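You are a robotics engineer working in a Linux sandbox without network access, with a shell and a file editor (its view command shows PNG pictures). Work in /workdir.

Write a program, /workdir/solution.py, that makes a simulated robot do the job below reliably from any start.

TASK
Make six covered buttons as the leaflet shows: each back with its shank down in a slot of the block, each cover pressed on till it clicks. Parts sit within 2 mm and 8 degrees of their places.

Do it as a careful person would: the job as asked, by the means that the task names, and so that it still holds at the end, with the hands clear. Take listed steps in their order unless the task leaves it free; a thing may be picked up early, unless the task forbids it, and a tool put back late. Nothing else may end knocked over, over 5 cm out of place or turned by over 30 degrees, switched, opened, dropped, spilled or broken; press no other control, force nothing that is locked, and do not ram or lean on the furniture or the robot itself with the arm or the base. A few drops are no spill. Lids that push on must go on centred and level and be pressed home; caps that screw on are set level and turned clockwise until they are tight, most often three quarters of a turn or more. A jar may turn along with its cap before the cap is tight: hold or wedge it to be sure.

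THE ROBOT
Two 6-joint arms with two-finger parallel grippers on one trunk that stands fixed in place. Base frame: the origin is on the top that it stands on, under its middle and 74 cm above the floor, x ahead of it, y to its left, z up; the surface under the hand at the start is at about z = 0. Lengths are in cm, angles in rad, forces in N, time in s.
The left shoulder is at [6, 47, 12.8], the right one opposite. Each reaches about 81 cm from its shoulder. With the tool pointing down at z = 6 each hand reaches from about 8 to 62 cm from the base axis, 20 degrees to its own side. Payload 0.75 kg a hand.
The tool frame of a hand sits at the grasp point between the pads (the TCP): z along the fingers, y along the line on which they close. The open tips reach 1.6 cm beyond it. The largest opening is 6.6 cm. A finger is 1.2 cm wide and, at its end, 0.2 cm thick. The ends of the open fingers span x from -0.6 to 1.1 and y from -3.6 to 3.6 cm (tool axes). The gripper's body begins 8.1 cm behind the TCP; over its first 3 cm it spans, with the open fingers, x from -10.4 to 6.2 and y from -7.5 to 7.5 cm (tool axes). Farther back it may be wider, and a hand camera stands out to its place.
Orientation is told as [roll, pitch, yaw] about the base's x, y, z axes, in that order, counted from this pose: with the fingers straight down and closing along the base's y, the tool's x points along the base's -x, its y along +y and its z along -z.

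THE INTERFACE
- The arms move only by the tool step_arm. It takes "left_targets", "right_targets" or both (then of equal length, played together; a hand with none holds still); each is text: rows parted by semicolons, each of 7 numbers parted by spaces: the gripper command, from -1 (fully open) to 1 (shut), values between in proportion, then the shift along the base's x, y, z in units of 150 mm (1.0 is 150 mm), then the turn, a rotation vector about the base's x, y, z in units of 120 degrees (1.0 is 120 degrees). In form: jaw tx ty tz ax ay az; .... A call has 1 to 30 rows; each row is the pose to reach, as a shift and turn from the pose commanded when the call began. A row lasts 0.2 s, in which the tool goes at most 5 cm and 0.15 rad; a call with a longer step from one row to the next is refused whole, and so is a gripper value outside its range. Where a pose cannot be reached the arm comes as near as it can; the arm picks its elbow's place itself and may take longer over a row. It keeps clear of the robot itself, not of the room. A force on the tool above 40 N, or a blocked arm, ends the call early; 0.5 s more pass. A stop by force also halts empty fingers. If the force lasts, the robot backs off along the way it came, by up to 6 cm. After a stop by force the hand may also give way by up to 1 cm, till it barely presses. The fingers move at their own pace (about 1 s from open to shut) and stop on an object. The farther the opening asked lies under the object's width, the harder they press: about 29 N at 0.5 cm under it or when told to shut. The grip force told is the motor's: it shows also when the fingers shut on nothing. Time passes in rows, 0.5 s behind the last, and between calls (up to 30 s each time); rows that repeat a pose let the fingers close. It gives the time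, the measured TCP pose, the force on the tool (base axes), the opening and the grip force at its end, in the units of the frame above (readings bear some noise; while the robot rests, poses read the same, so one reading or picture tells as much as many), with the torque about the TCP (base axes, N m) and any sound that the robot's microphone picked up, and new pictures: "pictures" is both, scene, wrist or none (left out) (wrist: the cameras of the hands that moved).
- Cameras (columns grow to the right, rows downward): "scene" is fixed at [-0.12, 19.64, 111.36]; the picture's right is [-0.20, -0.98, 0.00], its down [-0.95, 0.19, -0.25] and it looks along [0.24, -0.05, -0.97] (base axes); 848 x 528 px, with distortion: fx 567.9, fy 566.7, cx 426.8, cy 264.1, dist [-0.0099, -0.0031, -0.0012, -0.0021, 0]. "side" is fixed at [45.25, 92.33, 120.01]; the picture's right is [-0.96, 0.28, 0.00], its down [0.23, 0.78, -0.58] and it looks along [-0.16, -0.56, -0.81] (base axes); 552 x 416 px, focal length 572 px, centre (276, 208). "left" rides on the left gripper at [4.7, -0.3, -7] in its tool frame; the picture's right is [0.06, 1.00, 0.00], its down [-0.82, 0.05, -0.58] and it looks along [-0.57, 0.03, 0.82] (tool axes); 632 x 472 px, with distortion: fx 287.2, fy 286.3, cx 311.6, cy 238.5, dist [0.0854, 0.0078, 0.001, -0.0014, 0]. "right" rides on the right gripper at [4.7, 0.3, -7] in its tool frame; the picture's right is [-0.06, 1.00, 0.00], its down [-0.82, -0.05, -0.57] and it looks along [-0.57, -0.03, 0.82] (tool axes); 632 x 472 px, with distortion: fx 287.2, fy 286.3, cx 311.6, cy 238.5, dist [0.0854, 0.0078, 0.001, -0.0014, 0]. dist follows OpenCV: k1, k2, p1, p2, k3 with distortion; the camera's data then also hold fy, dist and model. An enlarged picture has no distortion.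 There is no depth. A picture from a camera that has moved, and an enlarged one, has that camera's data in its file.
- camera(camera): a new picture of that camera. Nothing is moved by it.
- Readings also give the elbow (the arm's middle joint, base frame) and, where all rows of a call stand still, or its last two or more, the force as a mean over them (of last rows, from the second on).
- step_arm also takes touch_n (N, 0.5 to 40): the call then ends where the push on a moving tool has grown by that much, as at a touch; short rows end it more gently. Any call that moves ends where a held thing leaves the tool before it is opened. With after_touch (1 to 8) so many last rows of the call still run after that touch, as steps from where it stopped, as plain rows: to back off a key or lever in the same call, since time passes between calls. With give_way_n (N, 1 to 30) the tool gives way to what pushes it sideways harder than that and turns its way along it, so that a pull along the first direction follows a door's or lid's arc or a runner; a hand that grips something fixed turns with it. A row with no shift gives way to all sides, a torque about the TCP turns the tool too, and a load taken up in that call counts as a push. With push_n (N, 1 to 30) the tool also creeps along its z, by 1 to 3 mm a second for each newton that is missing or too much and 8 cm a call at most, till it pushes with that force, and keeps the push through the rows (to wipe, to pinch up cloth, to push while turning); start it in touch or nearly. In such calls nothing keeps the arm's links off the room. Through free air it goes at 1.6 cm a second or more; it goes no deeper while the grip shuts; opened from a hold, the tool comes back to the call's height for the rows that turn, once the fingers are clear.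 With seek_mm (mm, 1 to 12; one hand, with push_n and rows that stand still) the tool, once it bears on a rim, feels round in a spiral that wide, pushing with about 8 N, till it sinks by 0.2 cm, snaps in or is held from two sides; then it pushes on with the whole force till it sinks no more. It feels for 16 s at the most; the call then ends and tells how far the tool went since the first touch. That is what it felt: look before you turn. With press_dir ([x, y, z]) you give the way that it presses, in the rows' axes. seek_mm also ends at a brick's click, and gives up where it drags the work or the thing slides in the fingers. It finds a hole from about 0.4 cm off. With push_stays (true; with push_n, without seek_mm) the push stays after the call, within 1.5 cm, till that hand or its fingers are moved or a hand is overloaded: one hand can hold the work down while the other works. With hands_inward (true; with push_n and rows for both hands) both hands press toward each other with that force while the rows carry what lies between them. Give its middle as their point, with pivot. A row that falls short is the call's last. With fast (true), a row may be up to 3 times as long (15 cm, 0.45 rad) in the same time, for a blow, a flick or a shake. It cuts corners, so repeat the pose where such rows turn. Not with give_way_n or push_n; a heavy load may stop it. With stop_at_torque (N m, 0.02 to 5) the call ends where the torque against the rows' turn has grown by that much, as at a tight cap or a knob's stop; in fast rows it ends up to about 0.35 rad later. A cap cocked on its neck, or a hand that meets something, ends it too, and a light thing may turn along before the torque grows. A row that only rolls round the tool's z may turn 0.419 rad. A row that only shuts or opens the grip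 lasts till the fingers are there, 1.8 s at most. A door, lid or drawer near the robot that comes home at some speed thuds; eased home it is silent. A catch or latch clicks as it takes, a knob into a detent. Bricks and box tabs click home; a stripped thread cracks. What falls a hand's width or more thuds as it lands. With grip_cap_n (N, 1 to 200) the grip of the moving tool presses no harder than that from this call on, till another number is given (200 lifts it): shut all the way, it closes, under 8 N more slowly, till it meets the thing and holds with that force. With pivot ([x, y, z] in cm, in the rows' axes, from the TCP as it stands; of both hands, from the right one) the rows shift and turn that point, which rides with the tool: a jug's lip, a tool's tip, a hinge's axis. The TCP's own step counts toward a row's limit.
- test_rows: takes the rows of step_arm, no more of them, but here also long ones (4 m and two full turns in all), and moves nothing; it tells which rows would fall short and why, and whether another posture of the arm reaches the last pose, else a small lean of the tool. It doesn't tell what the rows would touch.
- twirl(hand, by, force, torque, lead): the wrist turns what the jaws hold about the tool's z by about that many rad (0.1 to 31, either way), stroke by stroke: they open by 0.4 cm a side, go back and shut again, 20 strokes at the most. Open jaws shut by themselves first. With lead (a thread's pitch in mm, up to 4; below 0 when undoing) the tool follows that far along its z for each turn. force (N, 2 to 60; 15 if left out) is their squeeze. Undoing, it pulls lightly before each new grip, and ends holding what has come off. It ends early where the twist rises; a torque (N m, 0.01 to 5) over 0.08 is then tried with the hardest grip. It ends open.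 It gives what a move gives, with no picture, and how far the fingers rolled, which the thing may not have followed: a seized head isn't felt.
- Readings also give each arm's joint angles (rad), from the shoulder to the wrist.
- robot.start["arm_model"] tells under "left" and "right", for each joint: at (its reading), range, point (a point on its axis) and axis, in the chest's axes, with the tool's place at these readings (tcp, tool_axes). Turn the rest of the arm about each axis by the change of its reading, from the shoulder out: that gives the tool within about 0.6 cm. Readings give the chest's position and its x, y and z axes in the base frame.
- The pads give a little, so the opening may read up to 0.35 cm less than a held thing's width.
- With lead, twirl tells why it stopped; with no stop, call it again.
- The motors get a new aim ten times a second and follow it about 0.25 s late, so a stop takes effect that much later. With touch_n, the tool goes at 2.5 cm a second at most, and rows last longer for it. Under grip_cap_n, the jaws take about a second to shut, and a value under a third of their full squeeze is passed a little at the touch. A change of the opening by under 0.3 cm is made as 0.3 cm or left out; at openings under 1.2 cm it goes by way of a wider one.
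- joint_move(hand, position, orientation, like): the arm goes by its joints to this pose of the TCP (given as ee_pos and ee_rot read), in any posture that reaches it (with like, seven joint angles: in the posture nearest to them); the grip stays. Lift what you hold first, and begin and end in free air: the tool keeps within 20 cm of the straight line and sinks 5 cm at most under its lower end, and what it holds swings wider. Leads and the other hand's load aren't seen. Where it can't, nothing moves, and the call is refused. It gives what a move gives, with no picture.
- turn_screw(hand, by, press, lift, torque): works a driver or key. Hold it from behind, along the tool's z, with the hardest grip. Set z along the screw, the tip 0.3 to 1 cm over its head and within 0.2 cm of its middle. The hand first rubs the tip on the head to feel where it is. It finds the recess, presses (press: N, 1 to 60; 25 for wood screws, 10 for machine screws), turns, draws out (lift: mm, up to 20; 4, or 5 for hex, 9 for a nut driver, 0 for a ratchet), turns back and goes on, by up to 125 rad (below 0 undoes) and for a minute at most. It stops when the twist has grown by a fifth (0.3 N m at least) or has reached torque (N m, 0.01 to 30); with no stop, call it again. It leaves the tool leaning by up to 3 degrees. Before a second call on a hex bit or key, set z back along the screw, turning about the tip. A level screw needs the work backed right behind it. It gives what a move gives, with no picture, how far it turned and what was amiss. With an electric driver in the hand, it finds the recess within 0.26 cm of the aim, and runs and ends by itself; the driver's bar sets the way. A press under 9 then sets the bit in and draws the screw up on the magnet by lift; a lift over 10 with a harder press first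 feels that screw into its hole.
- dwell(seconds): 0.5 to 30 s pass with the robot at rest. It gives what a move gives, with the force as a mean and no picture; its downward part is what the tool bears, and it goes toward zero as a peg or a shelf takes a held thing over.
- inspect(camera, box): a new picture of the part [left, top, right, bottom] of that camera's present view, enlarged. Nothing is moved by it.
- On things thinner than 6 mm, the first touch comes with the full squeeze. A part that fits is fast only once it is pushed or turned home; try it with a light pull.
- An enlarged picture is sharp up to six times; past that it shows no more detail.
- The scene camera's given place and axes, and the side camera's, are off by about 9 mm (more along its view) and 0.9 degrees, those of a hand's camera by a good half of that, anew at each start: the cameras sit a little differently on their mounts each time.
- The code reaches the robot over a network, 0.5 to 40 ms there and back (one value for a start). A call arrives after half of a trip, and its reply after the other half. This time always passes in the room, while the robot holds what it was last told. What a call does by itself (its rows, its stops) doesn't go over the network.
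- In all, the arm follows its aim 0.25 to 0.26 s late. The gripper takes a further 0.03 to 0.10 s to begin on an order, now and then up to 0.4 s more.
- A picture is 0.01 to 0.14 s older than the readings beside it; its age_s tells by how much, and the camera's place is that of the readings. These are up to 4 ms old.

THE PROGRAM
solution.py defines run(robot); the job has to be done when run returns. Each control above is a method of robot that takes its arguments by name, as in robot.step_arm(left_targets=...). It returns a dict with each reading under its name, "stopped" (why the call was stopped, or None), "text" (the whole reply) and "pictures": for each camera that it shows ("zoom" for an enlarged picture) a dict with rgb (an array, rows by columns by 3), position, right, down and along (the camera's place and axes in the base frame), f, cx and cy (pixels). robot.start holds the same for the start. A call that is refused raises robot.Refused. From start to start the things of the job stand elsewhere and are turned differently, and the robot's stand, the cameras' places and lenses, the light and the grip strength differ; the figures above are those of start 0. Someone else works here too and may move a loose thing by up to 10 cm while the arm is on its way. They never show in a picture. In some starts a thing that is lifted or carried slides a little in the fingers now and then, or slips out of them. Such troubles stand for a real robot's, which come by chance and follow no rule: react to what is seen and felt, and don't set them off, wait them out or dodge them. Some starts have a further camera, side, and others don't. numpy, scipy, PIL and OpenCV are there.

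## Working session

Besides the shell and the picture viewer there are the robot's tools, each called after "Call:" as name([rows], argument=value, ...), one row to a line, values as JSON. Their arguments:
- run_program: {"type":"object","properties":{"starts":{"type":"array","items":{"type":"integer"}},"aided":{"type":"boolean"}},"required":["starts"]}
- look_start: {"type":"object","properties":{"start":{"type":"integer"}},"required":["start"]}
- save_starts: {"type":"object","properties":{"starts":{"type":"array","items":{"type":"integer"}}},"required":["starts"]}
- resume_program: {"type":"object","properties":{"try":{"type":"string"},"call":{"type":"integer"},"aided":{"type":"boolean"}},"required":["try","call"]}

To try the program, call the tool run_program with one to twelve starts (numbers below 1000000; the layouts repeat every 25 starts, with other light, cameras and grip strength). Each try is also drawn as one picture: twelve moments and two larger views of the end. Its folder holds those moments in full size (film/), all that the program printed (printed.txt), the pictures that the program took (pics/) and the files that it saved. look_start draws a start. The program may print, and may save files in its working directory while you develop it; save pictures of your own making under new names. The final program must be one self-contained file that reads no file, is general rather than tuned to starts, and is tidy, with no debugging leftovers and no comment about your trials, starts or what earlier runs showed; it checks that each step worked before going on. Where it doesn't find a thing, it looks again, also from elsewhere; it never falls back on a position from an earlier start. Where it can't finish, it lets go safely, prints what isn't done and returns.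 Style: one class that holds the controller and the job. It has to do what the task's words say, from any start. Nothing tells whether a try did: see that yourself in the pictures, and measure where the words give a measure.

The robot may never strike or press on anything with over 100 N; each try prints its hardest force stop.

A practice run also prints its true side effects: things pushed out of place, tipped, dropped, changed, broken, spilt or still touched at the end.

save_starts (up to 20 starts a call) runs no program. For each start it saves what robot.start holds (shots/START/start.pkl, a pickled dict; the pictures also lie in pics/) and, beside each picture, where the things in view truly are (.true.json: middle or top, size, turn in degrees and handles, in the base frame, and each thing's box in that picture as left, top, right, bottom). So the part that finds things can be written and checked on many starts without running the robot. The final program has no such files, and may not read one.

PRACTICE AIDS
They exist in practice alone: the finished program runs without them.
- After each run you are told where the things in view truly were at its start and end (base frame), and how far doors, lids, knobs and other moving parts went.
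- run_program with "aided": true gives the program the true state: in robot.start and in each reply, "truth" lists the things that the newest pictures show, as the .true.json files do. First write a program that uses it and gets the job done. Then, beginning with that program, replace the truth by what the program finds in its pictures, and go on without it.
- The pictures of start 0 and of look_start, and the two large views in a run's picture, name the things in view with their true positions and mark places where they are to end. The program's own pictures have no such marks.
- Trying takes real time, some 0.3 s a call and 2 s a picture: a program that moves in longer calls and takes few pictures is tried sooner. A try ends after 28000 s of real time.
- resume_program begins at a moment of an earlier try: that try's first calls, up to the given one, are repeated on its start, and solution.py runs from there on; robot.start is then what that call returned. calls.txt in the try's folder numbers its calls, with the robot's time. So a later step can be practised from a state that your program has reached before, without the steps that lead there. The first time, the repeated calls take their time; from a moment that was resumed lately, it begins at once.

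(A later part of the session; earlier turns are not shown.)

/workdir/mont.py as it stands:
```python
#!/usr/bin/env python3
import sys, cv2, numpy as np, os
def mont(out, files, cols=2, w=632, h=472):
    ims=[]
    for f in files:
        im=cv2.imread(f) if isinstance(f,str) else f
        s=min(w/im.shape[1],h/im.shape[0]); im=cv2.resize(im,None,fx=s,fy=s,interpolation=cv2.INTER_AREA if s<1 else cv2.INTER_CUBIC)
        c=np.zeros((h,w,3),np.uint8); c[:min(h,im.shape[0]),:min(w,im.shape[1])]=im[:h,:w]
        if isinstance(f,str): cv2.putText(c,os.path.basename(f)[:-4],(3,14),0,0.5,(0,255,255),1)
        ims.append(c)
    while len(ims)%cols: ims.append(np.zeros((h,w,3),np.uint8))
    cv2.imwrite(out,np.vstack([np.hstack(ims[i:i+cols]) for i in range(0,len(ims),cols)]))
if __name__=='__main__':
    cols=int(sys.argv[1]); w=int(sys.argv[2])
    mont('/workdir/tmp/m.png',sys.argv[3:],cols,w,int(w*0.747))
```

View /workdir/tmp/m.png

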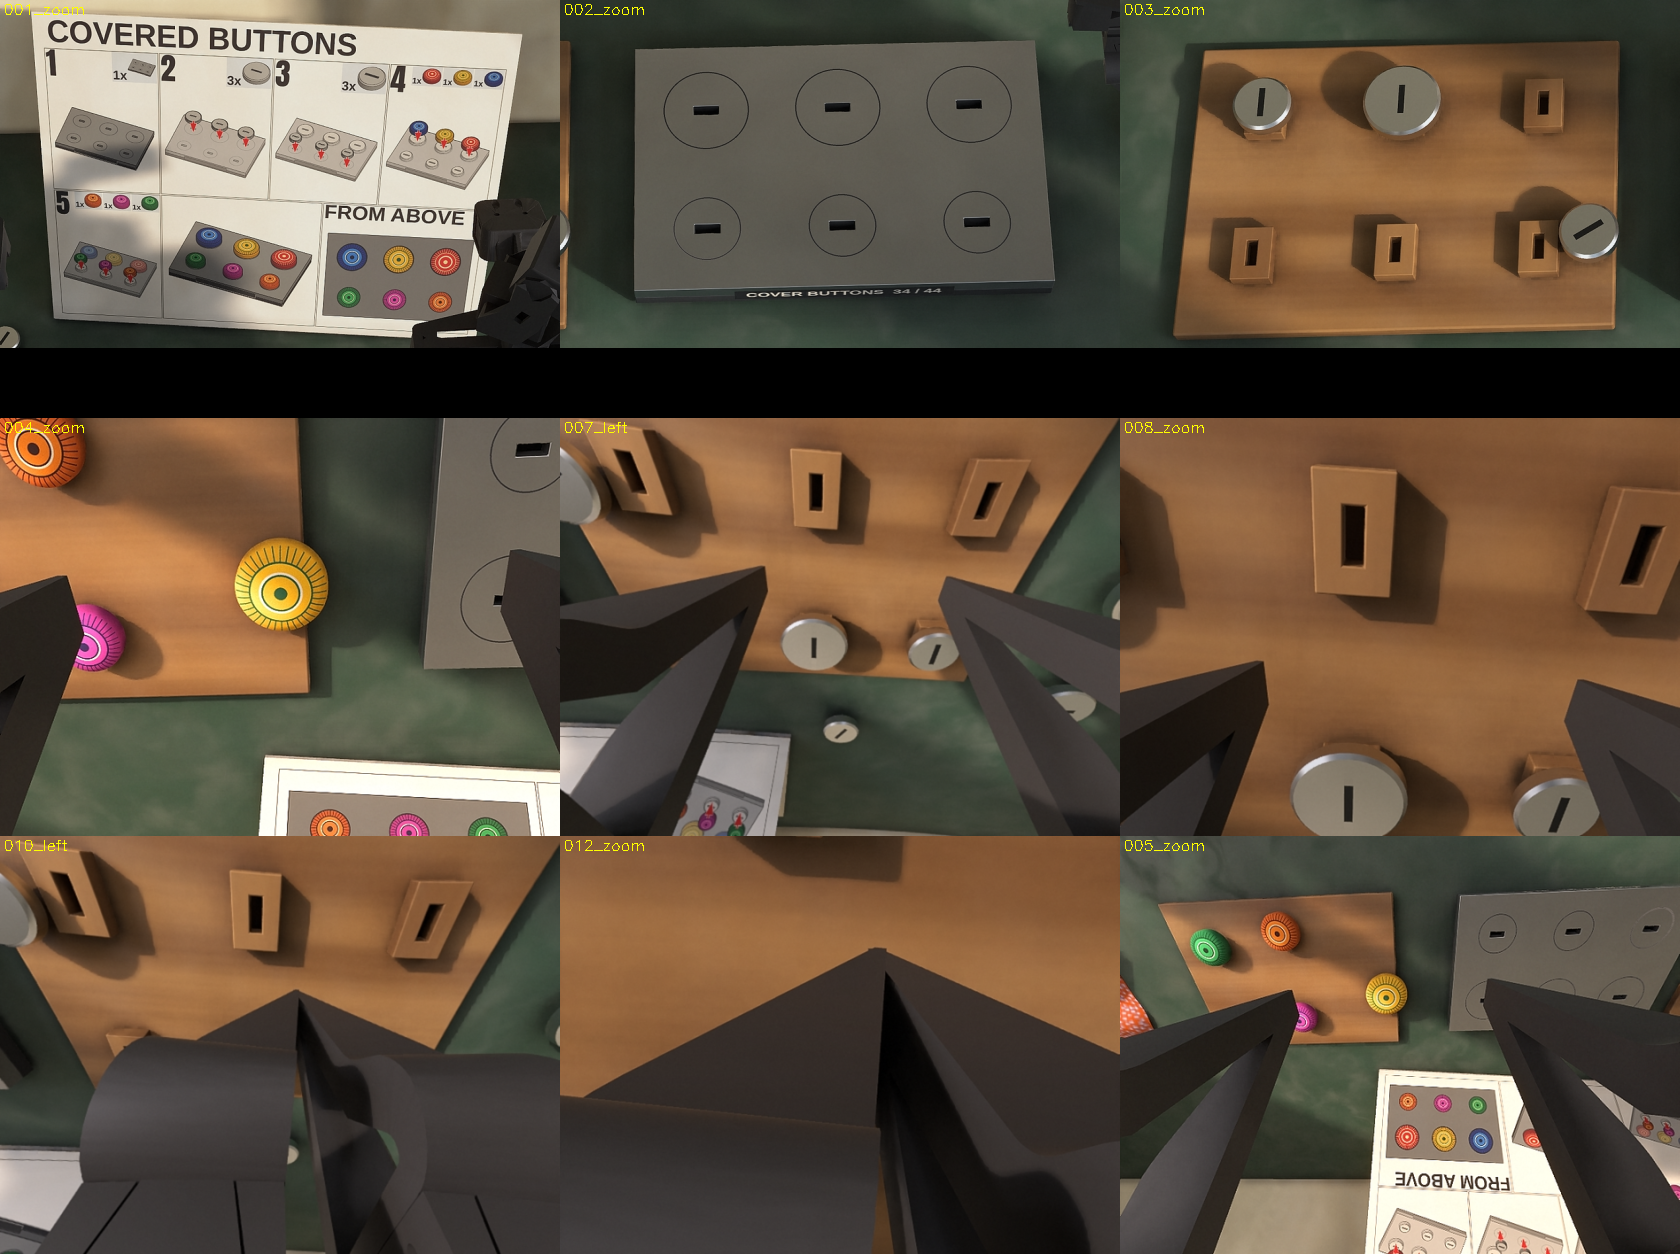

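```bash
cd /workdir && mkdir -p dev && cat > dev/base.py <<'E'
import numpy as np, pickle, cv2
from scipy.spatial.transform import Rotation as Rot
DOWN=np.diag([-1.,1.,-1.])
def rpy(r,p,y): return Rot.from_euler('xyz',[r,p,y]).as_matrix()@DOWN
class Dev:
    def __init__(s,robot):
        s.robot=robot; s.r=dict(robot.start); s.jaw={'left':-1,'right':-1}; s.log=[]; s.pics=[]
    def pose(s,h): return np.array(s.r[h+'_ee_pos']), rpy(*s.r[h+'_ee_rot'])
    def rows(s,h,rows,**k):
        txt=';'.join(' '.join(f'{v:.6f}' for v in [j,*(np.array(d)/15),*(np.array(w)/np.radians(120))]) for j,d,w in rows)
        r=s.robot.step_arm(**{h+'_targets':txt},**k); s.r.update(r)
        s.log.append((h,rows,k,{a:b for a,b in r.items() if a not in('pictures','truth')}))
        if r['stopped']: print('STOP',r['stopped'])
        return r
    def rel(s,h,d,w=(0,0,0),step=3.0,hold=0,**k):
        d=np.array(d,float); w=np.array(w,float)
        n=int(max(1,np.ceil(np.linalg.norm(d)/step),np.ceil(np.linalg.norm(w)/0.13)))
        return s.rows(h,[(s.jaw[h],d*min(i,n)/n,w*min(i,n)/n) for i in range(1,n+1+hold)],**k)
    def goto(s,h,p,R,it=2,**k):
        for i in range(it):
            p0,R0=s.pose(h)
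            s.rel(h,np.array(p)-p0,Rot.from_matrix(R@R0.T).as_rotvec(),**k)
        p0,R0=s.pose(h)
        print('goto',h,np.round(p,2),'err',np.round(p0-p,2),np.round(np.degrees(Rot.from_matrix(R0@R.T).as_rotvec()),2))
    def grip(s,h,j,**k):
        s.jaw[h]=j; return s.rows(h,[(j,(0,0,0),(0,0,0))],**k)
    def pic(s,cam,box=None,tag=''):
        r=s.robot.camera(camera=cam) if box is None else s.robot.inspect(camera=cam,box=[int(b) for b in box])
        p=dict(list(r['pictures'].values())[0]); p['tag']=tag; p['cam']=cam; p['truth']=r.get('truth')
        p['read']={a:b for a,b in s.r.items() if a not in('pictures','truth','text')}
        s.pics.append(p); return p
    def save(s):
        pickle.dump({'log':s.log,'pics':s.pics},open('data.pkl','wb'))
    def camto(s,h,target,dist,R):
        c=np.array([4.7,-0.3 if h=='left' else 0.3,-7]); a=-c/np.linalg.norm(c)
        return np.array(target)-R@(c+a*dist)
def proj(p,X):
    d=np.array(X)-p['position']; return np.array([p['cx']+p['f']*d@p['right']/(d@p['along']),p['cy']+p['f']*d@p['down']/(d@p['along'])])
def boxat(u,w):
    return [max(0,u[0]-w),max(0,u[1]-w*.75),min(632,u[0]+w),min(472,u[1]+w*.75)]
E
cat dev/base.py - > solution.py <<'E'
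def run(robot):
    d=Dev(robot)
    try:
        # side view of a back
        R=rpy(0,0,0)
        d.goto('left',[24,56.5,12],R); 
        R=rpy(0,-0.6,0)
        d.goto('left',[29,56.5,3.0],R)
        p=d.pic('left'); d.pic('left',boxat(proj(p,[33.9,56.5,.8]),90))
        d.goto('left',[29,56.5,8.0],R)
        R=rpy(0,-0.9,0)
        d.goto('left',[38,50.5,8.0],R)
        d.goto('left',[40,51.5,4.5],R)
        p=d.pic('left'); d.pic('left',boxat(proj(p,[43.1,56.8,.8]),100))
        d.goto('left',[34,45,14.0],rpy(0,0,0))
        d.goto('right',[25,-25,15],rpy(0,0,0))
        d.goto('left',[33,14,10],rpy(0,0,0))
        p=d.pic('left'); d.pic('left',[0,0,632,472])
        d.pic('left',[170,130,450,340],'fingers')
        d.goto('left',[35.2,14,5.5],rpy(0,0.2,0))
        p=d.pic('left'); d.pic('left',boxat(proj(p,[30.5,14,2]),70))
        R=rpy(0,0.55,0)
        d.goto('left',d.camto('left',[33.7,14,2],16,R),R)
        p=d.pic('left'); d.pic('left',[0,0,632,472]); d.pic('left',[100,76,524,400])
        R=rpy(0,-0.8,0.9)
        d.goto('right',[22,-27,9],rpy(0,0,0.9))
        d.goto('right',[26.5,-26,9],R)
        d.goto('right',[26.5,-26,4],R)
        p=d.pic('right'); d.pic('right',boxat(proj(p,[30.7,-20.5,1.5]),70))
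        d.goto('right',[26.5,-26,12],R)
        # small steps
        d.goto('left',[33,14,7],rpy(0,0,0))
        for ax in range(3):
            for sgn in (1,-1):
                for i in range(8):
                    v=np.zeros(3); v[ax]=0.1*sgn
                    r=d.rel('left',v); print(ax,sgn,r['t'],r['left_ee_pos'],r['left_ee_rot'],r['left_joint angles'],r['left_contact_force'])
        for i in range(4):
            r=robot.dwell(seconds=2); print(r['t'],r['left_ee_pos'],r['left_ee_rot'],r['left_joint angles'],r['left_contact_force'])
    finally: d.save()
E
```

```text
(no output)
```

Call:
run_program(starts=[4], aided=true)

```text
start 4: the program crashed; ended at 19 s after 27 calls; force stops 0; side effects: none; picture: runs/004_start4/film.png
truly, at the start (base frame, cm): large button back middle [43.1, 56.8, 0.8], turned -86.0 degrees; large button back middle [37.7, 39.0, 1.6], turned 0.0 degrees; large button back middle [33.9, 56.5, 0.8], turned -103.0 degrees; small button back middle [37.7, 46.2, 1.6], turned 0.0 degrees; small button back middle [30.2, 29.2, 1.6], turned -58.0 degrees; small button back middle [47.9, 41.4, 0.8], turned -29.0 degrees; blue button cover middle [19.3, -21.0, 0.7], turned -130.0 degrees; yellow button cover middle [36.1, -3.4, 1.5], turned -172.0 degrees; red button cover middle [15.6, -5.4, 0.7], turned -24.0 degrees; green button cover middle [30.7, -20.5, 1.5], turned -90.0 degrees; pink button cover middle [38.6, -13.3, 1.5], turned -90.0 degrees; orange button cover middle [29.4, -13.1, 1.5], turned 32.0 degrees; cover board middle [34.6, -13.3, 0.4], turned -90.0 degrees; button block middle [33.7, 14.0, 1.0], turned -90.0 degrees; back board middle [33.7, 39.0, 0.8], turned -90.0 degrees;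 button leaflet middle [58.5, 15.0, 13.3], turned -95.0 degrees
truly, at the end (base frame, cm): large button back middle [43.1, 56.8, 0.8], turned -86.0 degrees; large button back middle [37.7, 39.0, 1.6], turned 0.0 degrees; large button back middle [33.9, 56.5, 0.8], turned -103.0 degrees; small button back middle [37.7, 46.2, 1.6], turned 0.0 degrees; small button back middle [30.2, 29.2, 1.6], turned -58.0 degrees; small button back middle [47.9, 41.4, 0.8], turned -29.0 degrees; blue button cover middle [19.3, -21.0, 0.7], turned -130.0 degrees; yellow button cover middle [36.1, -3.4, 1.5], turned -172.0 degrees; red button cover middle [15.6, -5.4, 0.7], turned -24.0 degrees; green button cover middle [30.7, -20.5, 1.5], turned -90.0 degrees; pink button cover middle [38.6, -13.3, 1.5], turned -90.0 degrees; orange button cover middle [29.4, -13.1, 1.5], turned 32.0 degrees; back board middle [33.7, 39.0, 0.8], turned -90.0 degrees; cover board middle [34.6, -13.3, 0.4], turned -90.0 degrees; orange neckerchief middle [36.4, -47.3, 2.0], its own corners [[34.8, -60.5, 0.1], [40.9, -47.4, 0.1], [42.8, -33.0, 0.1], [24.0, -45.4, 0.1]], 24% lying open; yellow t-shirt middle [32.5, 78.0, 2.2], its own corners (two of the hem, then the upper outer ends) [[37.5, 80.4, 0.3], [32.1, 77.4, 0.2], [29.2, 84.2, 0.1], [36.9, 66.5, 0.1]], the middle of its top edge [28.0, 74.5, 0.2], 22% lying open
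goto left [24.  56.5 12. ] err [ 0.03  0.04 -0.1 ] [-0.4  -0.    0.11]
goto left [29.  56.5  3. ] err [-0.18 -0.09 -0.28] [-0.67  0.28  0.87]
goto left [29.  56.5  8. ] err [ 0.02 -0.04 -0.01] [ 0.    0.06 -0.57]
goto left [38.  50.5  8. ] err [0.2  0.02 0.22] [-0.56 -0.46  0.48]
goto left [40.  51.5  4.5] err [ 0.12  0.09 -0.15] [ 0.04 -0.23  0.16]
goto left [34. 45. 14.] err [ 4.92  5.49 -8.38] [ -0.54 -41.95   0.54]
goto right [ 25 -25  15] err [-0.16 -0.04  0.  ] [0.17 0.17 0.11]
goto left [33 14 10] err [ 5.63 34.82 -4.2 ] [-4.000e-02 -4.028e+01 -1.100e-01]
goto left [35.2 14.   5.5] err [ 3.5  34.27  0.31] [  0.06 -51.85  -0.08]
Traceback (most recent call last):
  File "solution.py", line 61, in run
    p=d.pic('left'); d.pic('left',boxat(proj(p,[30.5,14,2]),70))
                     ~~~~~^^^^^^^^^^^^^^^^^^^^^^^^^^^^^^^^^^^^^^
  File "solution.py", line 28, in pic
    r=s.robot.camera(camera=cam) if box is None else s.robot.inspect(camera=cam,box=[int(b) for b in box])
                                                     ~~~~~~~~~~~~~~~^^^^^^^^^^^^^^^^^^^^^^^^^^^^^^^^^^^^^^
Refused: -27035 is not a number from 0 to 632
```

```bash
cd /workdir/runs/004_start4 && ls . pics && python3 -c "
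import pickle
d=pickle.load(open('data.pkl','rb'))
for h,rows,k,r in d['log'][9:12]:
    print(len(rows),{a:b for a,b in r.items() if not a.startswith('right') and a not in('text','chest axes')})
"; cd pics;  /workdir/mont.py 2 632 $(ls 0*.png | grep -v 000 | head -4)
```

```text
.:
calls.txt
data.pkl
film
film.png
pics
printed.txt
solution.py

pics:
000_left.json
000_left.png
000_right.json
000_right.png
000_scene.json
000_scene.png
000_side.json
000_side.png
006_left.json
006_left.png
007_zoom.json
007_zoom.png
015_left.json
015_left.png
016_zoom.json
016_zoom.png
024_left.json
024_left.png
025_zoom.json
025_zoom.png
026_zoom.json
026_zoom.png
029_left.json
029_left.png
1 {'stopped': None, 't': 11.0, 'left_ee_pos': [40.12, 51.59, 4.35], 'left_ee_rot': [0.001, -0.904, 0.002], 'left_contact_force': [-4.1, -1.2, 2.4], 'left_moment': [0.07, 0.11, -0.01], 'left_finger_gap': 6.6, 'left_grip_force': 0.1, 'left_joint angles': [-0.241, -0.047, 0.0, 2.688, 2.683, 0.428, -2.871], 'left_elbow': [10.42, 48.08, 43.0], "left joints allow a turn about the tool's z of": [0.175, -5.934], 'chest position': [0.0, 0.01, 12.81]}
7 {'stopped': None, 't': 12.1, 'left_ee_pos': [39.07, 50.63, 5.52], 'left_ee_rot': [-0.005, -0.75, 0.009], 'left_contact_force': [0.8, 1.0, -2.3], 'left_moment': [-0.12, -0.1, -0.02], 'left_finger_gap': 6.6, 'left_grip_force': 0.1, 'left_joint angles': [-0.183, -0.169, 0.0, 2.627, 2.007, 0.136, -2.14], 'left_elbow': [6.8, 47.1, 43.4], 'left hand out of reach, approached as far as the arm can': "row 2 (row 2: the arm can't take that pose from this posture; short by 1.6 cm and 0.105 rad)", "left joints allow a turn about the tool's z of": [1.047, -5.236], 'chest position': [0.0, 0.01, 12.81]}
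6 {'stopped': None, 't': 12.8, 'left_ee_pos': [38.92, 50.49, 5.62], 'left_ee_rot': [-0.016, -0.732, 0.016], 'left_contact_force': [1.0, 1.4, -1.5], 'left_moment': [-0.1, -0.06, -0.05], 'left_finger_gap': 6.6, 'left_grip_force': 0.1, 'left_joint angles': [-0.182, -0.18, 0.0, 2.618, 1.719, 0.127, -1.845], 'left_elbow': [6.5, 47.11, 43.4], 'left hand out of reach, approached as far as the arm can': "row 1 (row 1: the arm can't take that pose from this posture; short by 1.7 cm and 0.105 rad)", "left joints allow a turn about the tool's z of": [1.222, -5.061], 'chest position': [0.0, 0.01, 12.81]}
```

View /workdir/tmp/m.png

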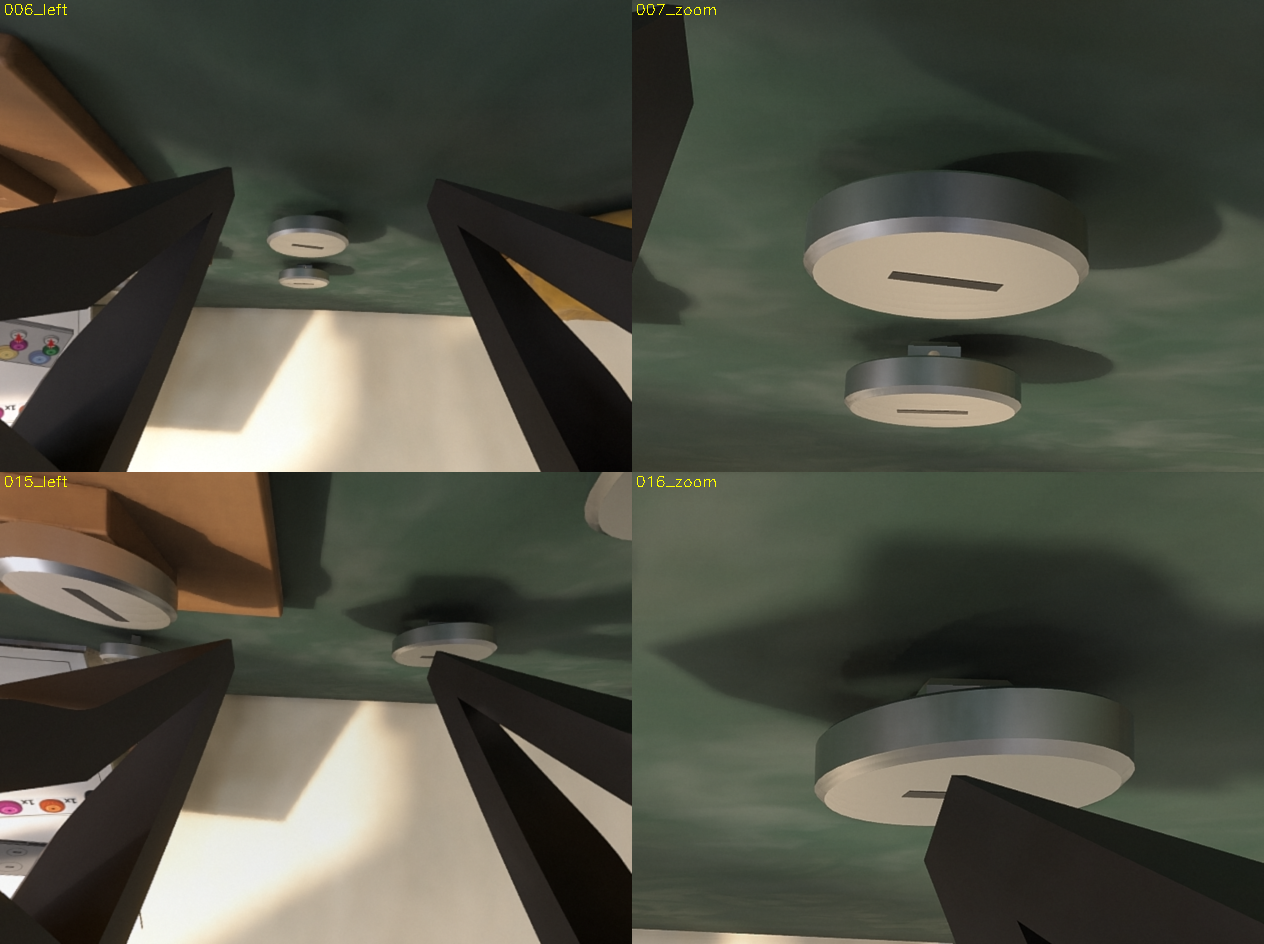

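```bash
cd /workdir && cat dev/base.py - > solution.py <<'E'
def run(robot):
    d=Dev(robot)
    try:
        d.goto('right',[25,-25,15],rpy(0,0,0))
        d.goto('left',[33,14,10],rpy(0,0,0))
        p=d.pic('left'); d.pic('left',[0,0,632,472])
        d.pic('left',[170,130,450,340],'fingers')
        d.goto('left',[35.2,14,5.5],rpy(0,0.2,0))
        p=d.pic('left'); d.pic('left',boxat(proj(p,[30.5,14,2]),70))
        R=rpy(0,0.55,0)
        d.goto('left',d.camto('left',[33.7,14,2],16,R),R)
        p=d.pic('left'); d.pic('left',[0,0,632,472]); d.pic('left',[100,76,524,400])
        R=rpy(0,-0.7,0.9)
        d.goto('right',[22,-27,9],rpy(0,0,0.9))
        d.goto('right',[28.5,-23.5,9],R)
        d.goto('right',[28.5,-23.5,4],R)
        p=d.pic('right'); d.pic('right',boxat(proj(p,[30.7,-20.5,1.5]),70))
        d.goto('right',[28.5,-23.5,12],R)
        d.goto('right',[30,-20.5,6],rpy(0,0,0))
        p=d.pic('right'); d.pic('right',boxat(proj(p,[30.7,-20.5,1.5]),70))
        # small steps
        d.goto('left',[33,14,7],rpy(0,0,0))
        for ax in range(3):
            for sgn in (1,-1):
                for i in range(8):
                    v=np.zeros(3); v[ax]=0.1*sgn
                    r=d.rel('left',v); print(ax,sgn,r['t'],r['left_ee_pos'],r['left_ee_rot'],r['left_joint angles'],r['left_contact_force'])
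        for i in range(4):
            r=robot.dwell(seconds=2); print(r['t'],r['left_ee_pos'],r['left_ee_rot'],r['left_joint angles'],r['left_contact_force'])
    finally: d.save()
E
```

```text
(no output)
```

Call:
run_program(starts=[4], aided=true)

```text
start 4: the program ran to its end; ended at 69 s after 84 calls; force stops 0; side effects: none; picture: runs/005_start4/film.png
truly, at the start (base frame, cm): large button back middle [43.1, 56.8, 0.8], turned -86.0 degrees; large button back middle [37.7, 39.0, 1.6], turned 0.0 degrees; large button back middle [33.9, 56.5, 0.8], turned -103.0 degrees; small button back middle [37.7, 46.2, 1.6], turned 0.0 degrees; small button back middle [30.2, 29.2, 1.6], turned -58.0 degrees; small button back middle [47.9, 41.4, 0.8], turned -29.0 degrees; blue button cover middle [19.3, -21.0, 0.7], turned -130.0 degrees; yellow button cover middle [36.1, -3.4, 1.5], turned -172.0 degrees; red button cover middle [15.6, -5.4, 0.7], turned -24.0 degrees; green button cover middle [30.7, -20.5, 1.5], turned -90.0 degrees; pink button cover middle [38.6, -13.3, 1.5], turned -90.0 degrees; orange button cover middle [29.4, -13.1, 1.5], turned 32.0 degrees; cover board middle [34.6, -13.3, 0.4], turned -90.0 degrees; button block middle [33.7, 14.0, 1.0], turned -90.0 degrees; back board middle [33.7, 39.0, 0.8], turned -90.0 degrees; button leaflet middle [58.5, 15.0, 13.3], turned -95.0 degrees
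truly, at the end (base frame, cm): large button back middle [43.1, 56.8, 0.8], turned -86.0 degrees; large button back middle [37.7, 39.0, 1.6], turned 0.0 degrees; large button back middle [33.9, 56.5, 0.8], turned -103.0 degrees; small button back middle [37.7, 46.2, 1.6], turned 0.0 degrees; small button back middle [30.2, 29.2, 1.6], turned -58.0 degrees; small button back middle [47.9, 41.4, 0.8], turned -29.0 degrees; blue button cover middle [19.3, -21.0, 0.7], turned -130.0 degrees; yellow button cover middle [36.1, -3.4, 1.5], turned -172.0 degrees; red button cover middle [15.6, -5.4, 0.7], turned -24.0 degrees; green button cover middle [30.7, -20.5, 1.5], turned -90.0 degrees; pink button cover middle [38.6, -13.3, 1.5], turned -90.0 degrees; orange button cover middle [29.4, -13.1, 1.5], turned 32.0 degrees; button block middle [33.7, 14.0, 1.0], turned -90.0 degrees; cover board middle [34.6, -13.3, 0.4], turned -90.0 degrees; button leaflet middle [58.5, 15.0, 13.3], turned -95.0 degrees; back board middle [33.7, 39.0, 0.8], turned -90.0 degrees
 -1.9]
1 -1 47.8 [33.01, 14.26, 7.4] [-0.002, -0.01, 0.002] [0.883, 0.312, 0.0, 1.677, -0.007, 1.145, 0.887] [-3.6, 4.4, -0.9]
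2 1 48.5 [33.0, 14.27, 7.4] [-0.002, -0.01, 0.002] [0.883, 0.312, 0.0, 1.677, -0.007, 1.145, 0.887] [-1.4, 2.6, -1.3]
2 1 49.2 [32.97, 14.32, 7.39] [0.0, -0.009, 0.002] [0.883, 0.312, 0.0, 1.677, -0.007, 1.148, 0.887] [-2.9, 3.3, -1.6]
2 1 49.9 [32.98, 14.31, 7.44] [0.001, -0.007, 0.002] [0.883, 0.312, 0.0, 1.676, -0.007, 1.152, 0.887] [-2.6, 3.6, -1.8]
2 1 50.6 [32.97, 14.27, 7.53] [0.001, -0.007, 0.002] [0.885, 0.312, 0.0, 1.672, -0.007, 1.155, 0.888] [-2.6, 2.7, -2.5]
2 1 51.3 [32.98, 14.26, 7.55] [0.001, -0.007, 0.002] [0.885, 0.312, 0.0, 1.67, -0.007, 1.157, 0.888] [-2.3, 3.4, -2.9]
2 1 52.0 [32.98, 14.26, 7.6] [0.003, -0.007, 0.001] [0.885, 0.312, 0.0, 1.669, -0.007, 1.159, 0.888] [-0.9, 1.1, -2.3]
2 1 52.7 [32.95, 14.3, 7.6] [0.005, -0.005, 0.001] [0.885, 0.312, 0.0, 1.669, -0.007, 1.162, 0.888] [-1.3, 2.7, -3.3]
2 1 53.4 [32.98, 14.25, 7.76] [0.004, -0.005, 0.001] [0.885, 0.312, 0.0, 1.663, -0.007, 1.168, 0.888] [-1.7, 2.4, -2.7]
2 -1 54.1 [32.98, 14.25, 7.76] [0.004, -0.005, 0.001] [0.885, 0.312, 0.0, 1.663, -0.007, 1.168, 0.888] [0.3, -0.5, -1.9]
2 -1 54.8 [32.98, 14.25, 7.76] [0.004, -0.005, 0.001] [0.885, 0.312, 0.0, 1.663, -0.007, 1.168, 0.888] [0.9, -0.5, -1.8]
2 -1 55.5 [33.02, 14.2, 7.76] [0.002, -0.007, 0.002] [0.885, 0.312, 0.0, 1.663, -0.007, 1.164, 0.888] [-0.5, 0.3, -0.5]
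2 -1 56.2 [33.06, 14.17, 7.75] [0.0, -0.009, 0.002] [0.885, 0.312, 0.0, 1.663, -0.007, 1.162, 0.888] [0.0, 0.0, -0.8]
2 -1 56.9 [33.11, 14.1, 7.76] [-0.003, -0.012, 0.002] [0.885, 0.312, 0.0, 1.663, -0.007, 1.157, 0.888] [0.0, -0.3, 0.9]
2 -1 57.6 [33.11, 14.1, 7.76] [-0.003, -0.012, 0.002] [0.885, 0.312, 0.0, 1.663, -0.007, 1.157, 0.888] [-0.6, 0.7, -0.6]
2 -1 58.4 [33.21, 14.0, 7.75] [-0.009, -0.016, 0.002] [0.885, 0.312, 0.0, 1.663, -0.007, 1.15, 0.888] [1.3, -2.1, 2.1]
2 -1 59.0 [33.21, 13.99, 7.71] [-0.009, -0.016, 0.002] [0.885, 0.312, 0.0, 1.665, -0.007, 1.148, 0.888] [2.5, -2.1, 1.7]
61.6 [33.21, 13.99, 7.7] [-0.009, -0.016, 0.002] [0.885, 0.312, 0.0, 1.665, -0.007, 1.147, 0.888] [1.9, -1.9, 2.1]
64.1 [33.2, 13.98, 7.69] [-0.009, -0.016, 0.002] [0.885, 0.312, 0.0, 1.665, -0.007, 1.147, 0.888] [1.2, -2.6, 1.4]
66.6 [33.2, 13.99, 7.69] [-0.009, -0.016, 0.002] [0.885, 0.312, 0.0, 1.665, -0.007, 1.147, 0.888] [1.5, -1.5, 2.0]
69.1 [33.2, 13.99, 7.69] [-0.009, -0.016, 0.002] [0.885, 0.312, 0.0, 1.665, -0.007, 1.147, 0.888] [2.0, -2.2, 1.9]
```

```bash
cd /workdir/runs/005_start4 && cat printed.txt; cd pics;  /workdir/mont.py 3 600 $(ls 0*zoom.png)
```

```text
goto right [ 25 -25  15] err [-0.11 -0.05 -0.01] [0.11 0.17 0.11]
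goto left [33 14 10] err [ 0.06 -0.12 -0.06] [ 0.23 -0.11 -0.11]
goto left [35.2 14.   5.5] err [ 0.09 -0.01 -0.09] [-0.    0.11  0.29]
goto left [33.39 13.73  9.55] err [ 0.09 -0.12  0.04] [-0.1   0.06  0.17]
goto right [ 22 -27   9] err [-0.11 -0.1   0.09] [0.31 0.12 0.06]
goto right [ 28.5 -23.5   9. ] err [ 0.03 -0.03 -0.05] [ 0.41  0.23 -0.83]
goto right [ 28.5 -23.5   4. ] err [ 0.05 -0.05 -0.03] [ 0.14 -0.   -0.61]
goto right [ 28.5 -23.5  12. ] err [0.08 0.01 0.03] [-0.14 -0.17  0.04]
goto right [ 30.  -20.5   6. ] err [-0.01 -0.07  0.07] [-0.29  0.23 -0.69]
goto left [33 14  7] err [ 0.05  0.25 -0.3 ] [0.63 0.   0.11]
0 1 25.9 [33.06, 14.24, 6.71] [0.011, 0.0, 0.002] [0.883, 0.332, 0.0, 1.67, -0.007, 1.148, 0.887] [2.0, -2.2, -2.6]
0 1 26.6 [33.06, 14.24, 6.71] [0.011, 0.0, 0.002] [0.883, 0.332, 0.0, 1.67, -0.007, 1.148, 0.887] [0.9, -1.0, -2.4]
0 1 27.3 [33.09, 14.27, 6.71] [0.011, 0.0, 0.002] [0.881, 0.332, 0.0, 1.67, -0.007, 1.148, 0.887] [-0.7, -0.1, -2.9]
0 1 28.0 [33.2, 14.27, 6.77] [0.009, -0.002, 0.004] [0.88, 0.332, 0.0, 1.669, -0.007, 1.148, 0.885] [-1.2, 1.3, -2.3]
0 1 28.7 [33.24, 14.29, 6.79] [0.009, -0.002, 0.004] [0.88, 0.332, 0.0, 1.667, -0.007, 1.148, 0.885] [-1.2, 1.4, -3.2]
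0 1 29.4 [33.45, 14.15, 7.02] [0.003, -0.005, 0.003] [0.878, 0.332, 0.0, 1.66, -0.007, 1.15, 0.883] [-1.5, 2.8, -2.0]
0 1 30.1 [33.54, 14.15, 7.09] [0.002, -0.007, 0.003] [0.876, 0.332, 0.0, 1.656, -0.007, 1.152, 0.88] [-1.9, 2.3, -2.4]
0 1 30.9 [33.57, 14.16, 7.11] [0.002, -0.007, 0.003] [0.874, 0.332, 0.0, 1.656, -0.007, 1.152, 0.88] [-2.3, 3.0, -2.1]
0 -1 31.6 [33.57, 14.16, 7.11] [0.002, -0.007, 0.003] [0.874, 0.332, 0.0, 1.656, -0.007, 1.152, 0.88] [-2.5, 2.0, -1.6]
0 -1 32.3 [33.57, 14.16, 7.11] [0.002, -0.007, 0.003] [0.874, 0.332, 0.0, 1.656, -0.007, 1.152, 0.88] [0.0, 0.9, -1.7]
0 -1 33.0 [33.57, 14.17, 7.11] [0.002, -0.007, 0.003] [0.874, 0.332, 0.0, 1.656, -0.007, 1.152, 0.88] [0.8, -2.6, -0.3]
0 -1 33.7 [33.53, 14.13, 7.11] [0.002, -0.007, 0.002] [0.876, 0.332, 0.0, 1.656, -0.007, 1.152, 0.88] [4.2, -4.0, -0.9]
0 -1 34.4 [33.53, 14.13, 7.11] [0.002, -0.007, 0.002] [0.876, 0.332, 0.0, 1.656, -0.007, 1.152, 0.88] [3.1, -4.2, -1.1]
0 -1 35.1 [33.39, 14.08, 7.07] [0.004, -0.005, 0.001] [0.88, 0.332, 0.0, 1.66, -0.007, 1.15, 0.883] [5.0, -5.8, 0.3]
0 -1 35.8 [33.22, 14.16, 6.9] [0.005, -0.004, 0.001] [0.881, 0.33, 0.0, 1.665, -0.007, 1.148, 0.885] [5.7, -6.2, -1.3]
0 -1 36.5 [33.17, 14.12, 6.9] [0.005, -0.004, 0.001] [0.883, 0.33, 0.0, 1.665, -0.007, 1.148, 0.887] [5.2, -6.6, -1.3]
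1 1 37.2 [33.06, 14.24, 6.92] [0.007, -0.003, 0.002] [0.883, 0.326, 0.0, 1.672, -0.007, 1.147, 0.887] [5.3, -7.1, -1.3]
1 1 37.9 [33.06, 14.24, 6.91] [0.007, -0.003, 0.002] [0.883, 0.326, 0.0, 1.672, -0.007, 1.147, 0.887] [5.3, -6.2, -0.3]
1 1 38.6 [33.03, 14.3, 6.89] [0.005, -0.003, 0.002] [0.883, 0.325, 0.0, 1.676, -0.007, 1.145, 0.887] [4.9, -7.2, -0.1]
1 1 39.3 [33.02, 14.31, 6.9] [0.005, -0.003, 0.002] [0.883, 0.323, 0.0, 1.676, -0.007, 1.145, 0.887] [5.2, -7.0, -0.6]
1 1 40.0 [33.02, 14.48, 6.94] [0.005, -0.003, 0.004] [0.88, 0.319, 0.0, 1.682, -0.007, 1.143, 0.885] [5.8, -7.7, -0.9]
1 1 40.7 [33.04, 14.57, 7.0] [0.005, -0.003, 0.004] [0.878, 0.316, 0.0, 1.684, -0.007, 1.143, 0.883] [4.7, -6.7, -1.0]
1 1 41.4 [33.05, 14.6, 7.01] [0.005, -0.005, 0.004] [0.878, 0.316, 0.0, 1.686, -0.007, 1.143, 0.883] [6.3, -6.6, -1.0]
1 1 42.1 [32.98, 14.71, 6.95] [0.005, -0.005, 0.004] [0.878, 0.312, 0.0, 1.693, -0.007, 1.138, 0.883] [4.5, -6.6, -0.3]
1 -1 42.8 [32.97, 14.71, 6.95] [0.005, -0.005, 0.004] [0.878, 0.312, 0.0, 1.693, -0.007, 1.138, 0.883] [5.9, -7.7, -1.1]
1 -1 43.5 [32.97, 14.71, 6.95] [0.005, -0.005, 0.004] [0.878, 0.312, 0.0, 1.693, -0.007, 1.138, 0.883] [3.8, -4.3, -1.2]
1 -1 44.2 [32.97, 14.71, 6.95] [0.005, -0.005, 0.004] [0.878, 0.312, 0.0, 1.693, -0.007, 1.138, 0.883] [1.2, -2.3, -2.6]
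1 -1 45.0 [32.97, 14.71, 6.95] [0.005, -0.005, 0.004] [0.878, 0.312, 0.0, 1.693, -0.007, 1.138, 0.883] [0.7, -1.1, -2.3]
1 -1 45.6 [33.01, 14.67, 7.0] [0.004, -0.005, 0.004] [0.878, 0.312, 0.0, 1.691, -0.007, 1.14, 0.883] [-1.3, 2.6, -2.4]
1 -1 46.4 [33.06, 14.5, 7.19] [0.0, -0.009, 0.002] [0.88, 0.312, 0.0, 1.684, -0.007, 1.141, 0.883] [-2.0, 2.4, -1.7]
1 -1 47.1 [33.04, 14.45, 7.21] [0.0, -0.009, 0.002] [0.881, 0.312, 0.0, 1.682, -0.007, 1.141, 0.883] [-2.8, 2.7, -1.9]
1 -1 47.8 [33.01, 14.26, 7.4] [-0.002, -0.01, 0.002] [0.883, 0.312, 0.0, 1.677, -0.007, 1.145, 0.887] [-3.6, 4.4, -0.9]
2 1 48.5 [33.0, 14.27, 7.4] [-0.002, -0.01, 0.002] [0.883, 0.312, 0.0, 1.677, -0.007, 1.145, 0.887] [-1.4, 2.6, -1.3]
2 1 49.2 [32.97, 14.32, 7.39] [0.0, -0.009, 0.002] [0.883, 0.312, 0.0, 1.677, -0.007, 1.148, 0.887] [-2.9, 3.3, -1.6]
2 1 49.9 [32.98, 14.31, 7.44] [0.001, -0.007, 0.002] [0.883, 0.312, 0.0, 1.676, -0.007, 1.152, 0.887] [-2.6, 3.6, -1.8]
2 1 50.6 [32.97, 14.27, 7.53] [0.001, -0.007, 0.002] [0.885, 0.312, 0.0, 1.672, -0.007, 1.155, 0.888] [-2.6, 2.7, -2.5]
2 1 51.3 [32.98, 14.26, 7.55] [0.001, -0.007, 0.002] [0.885, 0.312, 0.0, 1.67, -0.007, 1.157, 0.888] [-2.3, 3.4, -2.9]
2 1 52.0 [32.98, 14.26, 7.6] [0.003, -0.007, 0.001] [0.885, 0.312, 0.0, 1.669, -0.007, 1.159, 0.888] [-0.9, 1.1, -2.3]
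2 1 52.7 [32.95, 14.3, 7.6] [0.005, -0.005, 0.001] [0.885, 0.312, 0.0, 1.669, -0.007, 1.162, 0.888] [-1.3, 2.7, -3.3]
2 1 53.4 [32.98, 14.25, 7.76] [0.004, -0.005, 0.001] [0.885, 0.312, 0.0, 1.663, -0.007, 1.168, 0.888] [-1.7, 2.4, -2.7]
2 -1 54.1 [32.98, 14.25, 7.76] [0.004, -0.005, 0.001] [0.885, 0.312, 0.0, 1.663, -0.007, 1.168, 0.888] [0.3, -0.5, -1.9]
2 -1 54.8 [32.98, 14.25, 7.76] [0.004, -0.005, 0.001] [0.885, 0.312, 0.0, 1.663, -0.007, 1.168, 0.888] [0.9, -0.5, -1.8]
2 -1 55.5 [33.02, 14.2, 7.76] [0.002, -0.007, 0.002] [0.885, 0.312, 0.0, 1.663, -0.007, 1.164, 0.888] [-0.5, 0.3, -0.5]
2 -1 56.2 [33.06, 14.17, 7.75] [0.0, -0.009, 0.002] [0.885, 0.312, 0.0, 1.663, -0.007, 1.162, 0.888] [0.0, 0.0, -0.8]
2 -1 56.9 [33.11, 14.1, 7.76] [-0.003, -0.012, 0.002] [0.885, 0.312, 0.0, 1.663, -0.007, 1.157, 0.888] [0.0, -0.3, 0.9]
2 -1 57.6 [33.11, 14.1, 7.76] [-0.003, -0.012, 0.002] [0.885, 0.312, 0.0, 1.663, -0.007, 1.157, 0.888] [-0.6, 0.7, -0.6]
2 -1 58.4 [33.21, 14.0, 7.75] [-0.009, -0.016, 0.002] [0.885, 0.312, 0.0, 1.663, -0.007, 1.15, 0.888] [1.3, -2.1, 2.1]
2 -1 59.0 [33.21, 13.99, 7.71] [-0.009, -0.016, 0.002] [0.885, 0.312, 0.0, 1.665, -0.007, 1.148, 0.888] [2.5, -2.1, 1.7]
61.6 [33.21, 13.99, 7.7] [-0.009, -0.016, 0.002] [0.885, 0.312, 0.0, 1.665, -0.007, 1.147, 0.888] [1.9, -1.9, 2.1]
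64.1 [33.2, 13.98, 7.69] [-0.009, -0.016, 0.002] [0.885, 0.312, 0.0, 1.665, -0.007, 1.147, 0.888] [1.2, -2.6, 1.4]
66.6 [33.2, 13.99, 7.69] [-0.009, -0.016, 0.002] [0.885, 0.312, 0.0, 1.665, -0.007, 1.147, 0.888] [1.5, -1.5, 2.0]
69.1 [33.2, 13.99, 7.69] [-0.009, -0.016, 0.002] [0.885, 0.312, 0.0, 1.665, -0.007, 1.147, 0.888] [2.0, -2.2, 1.9]
```

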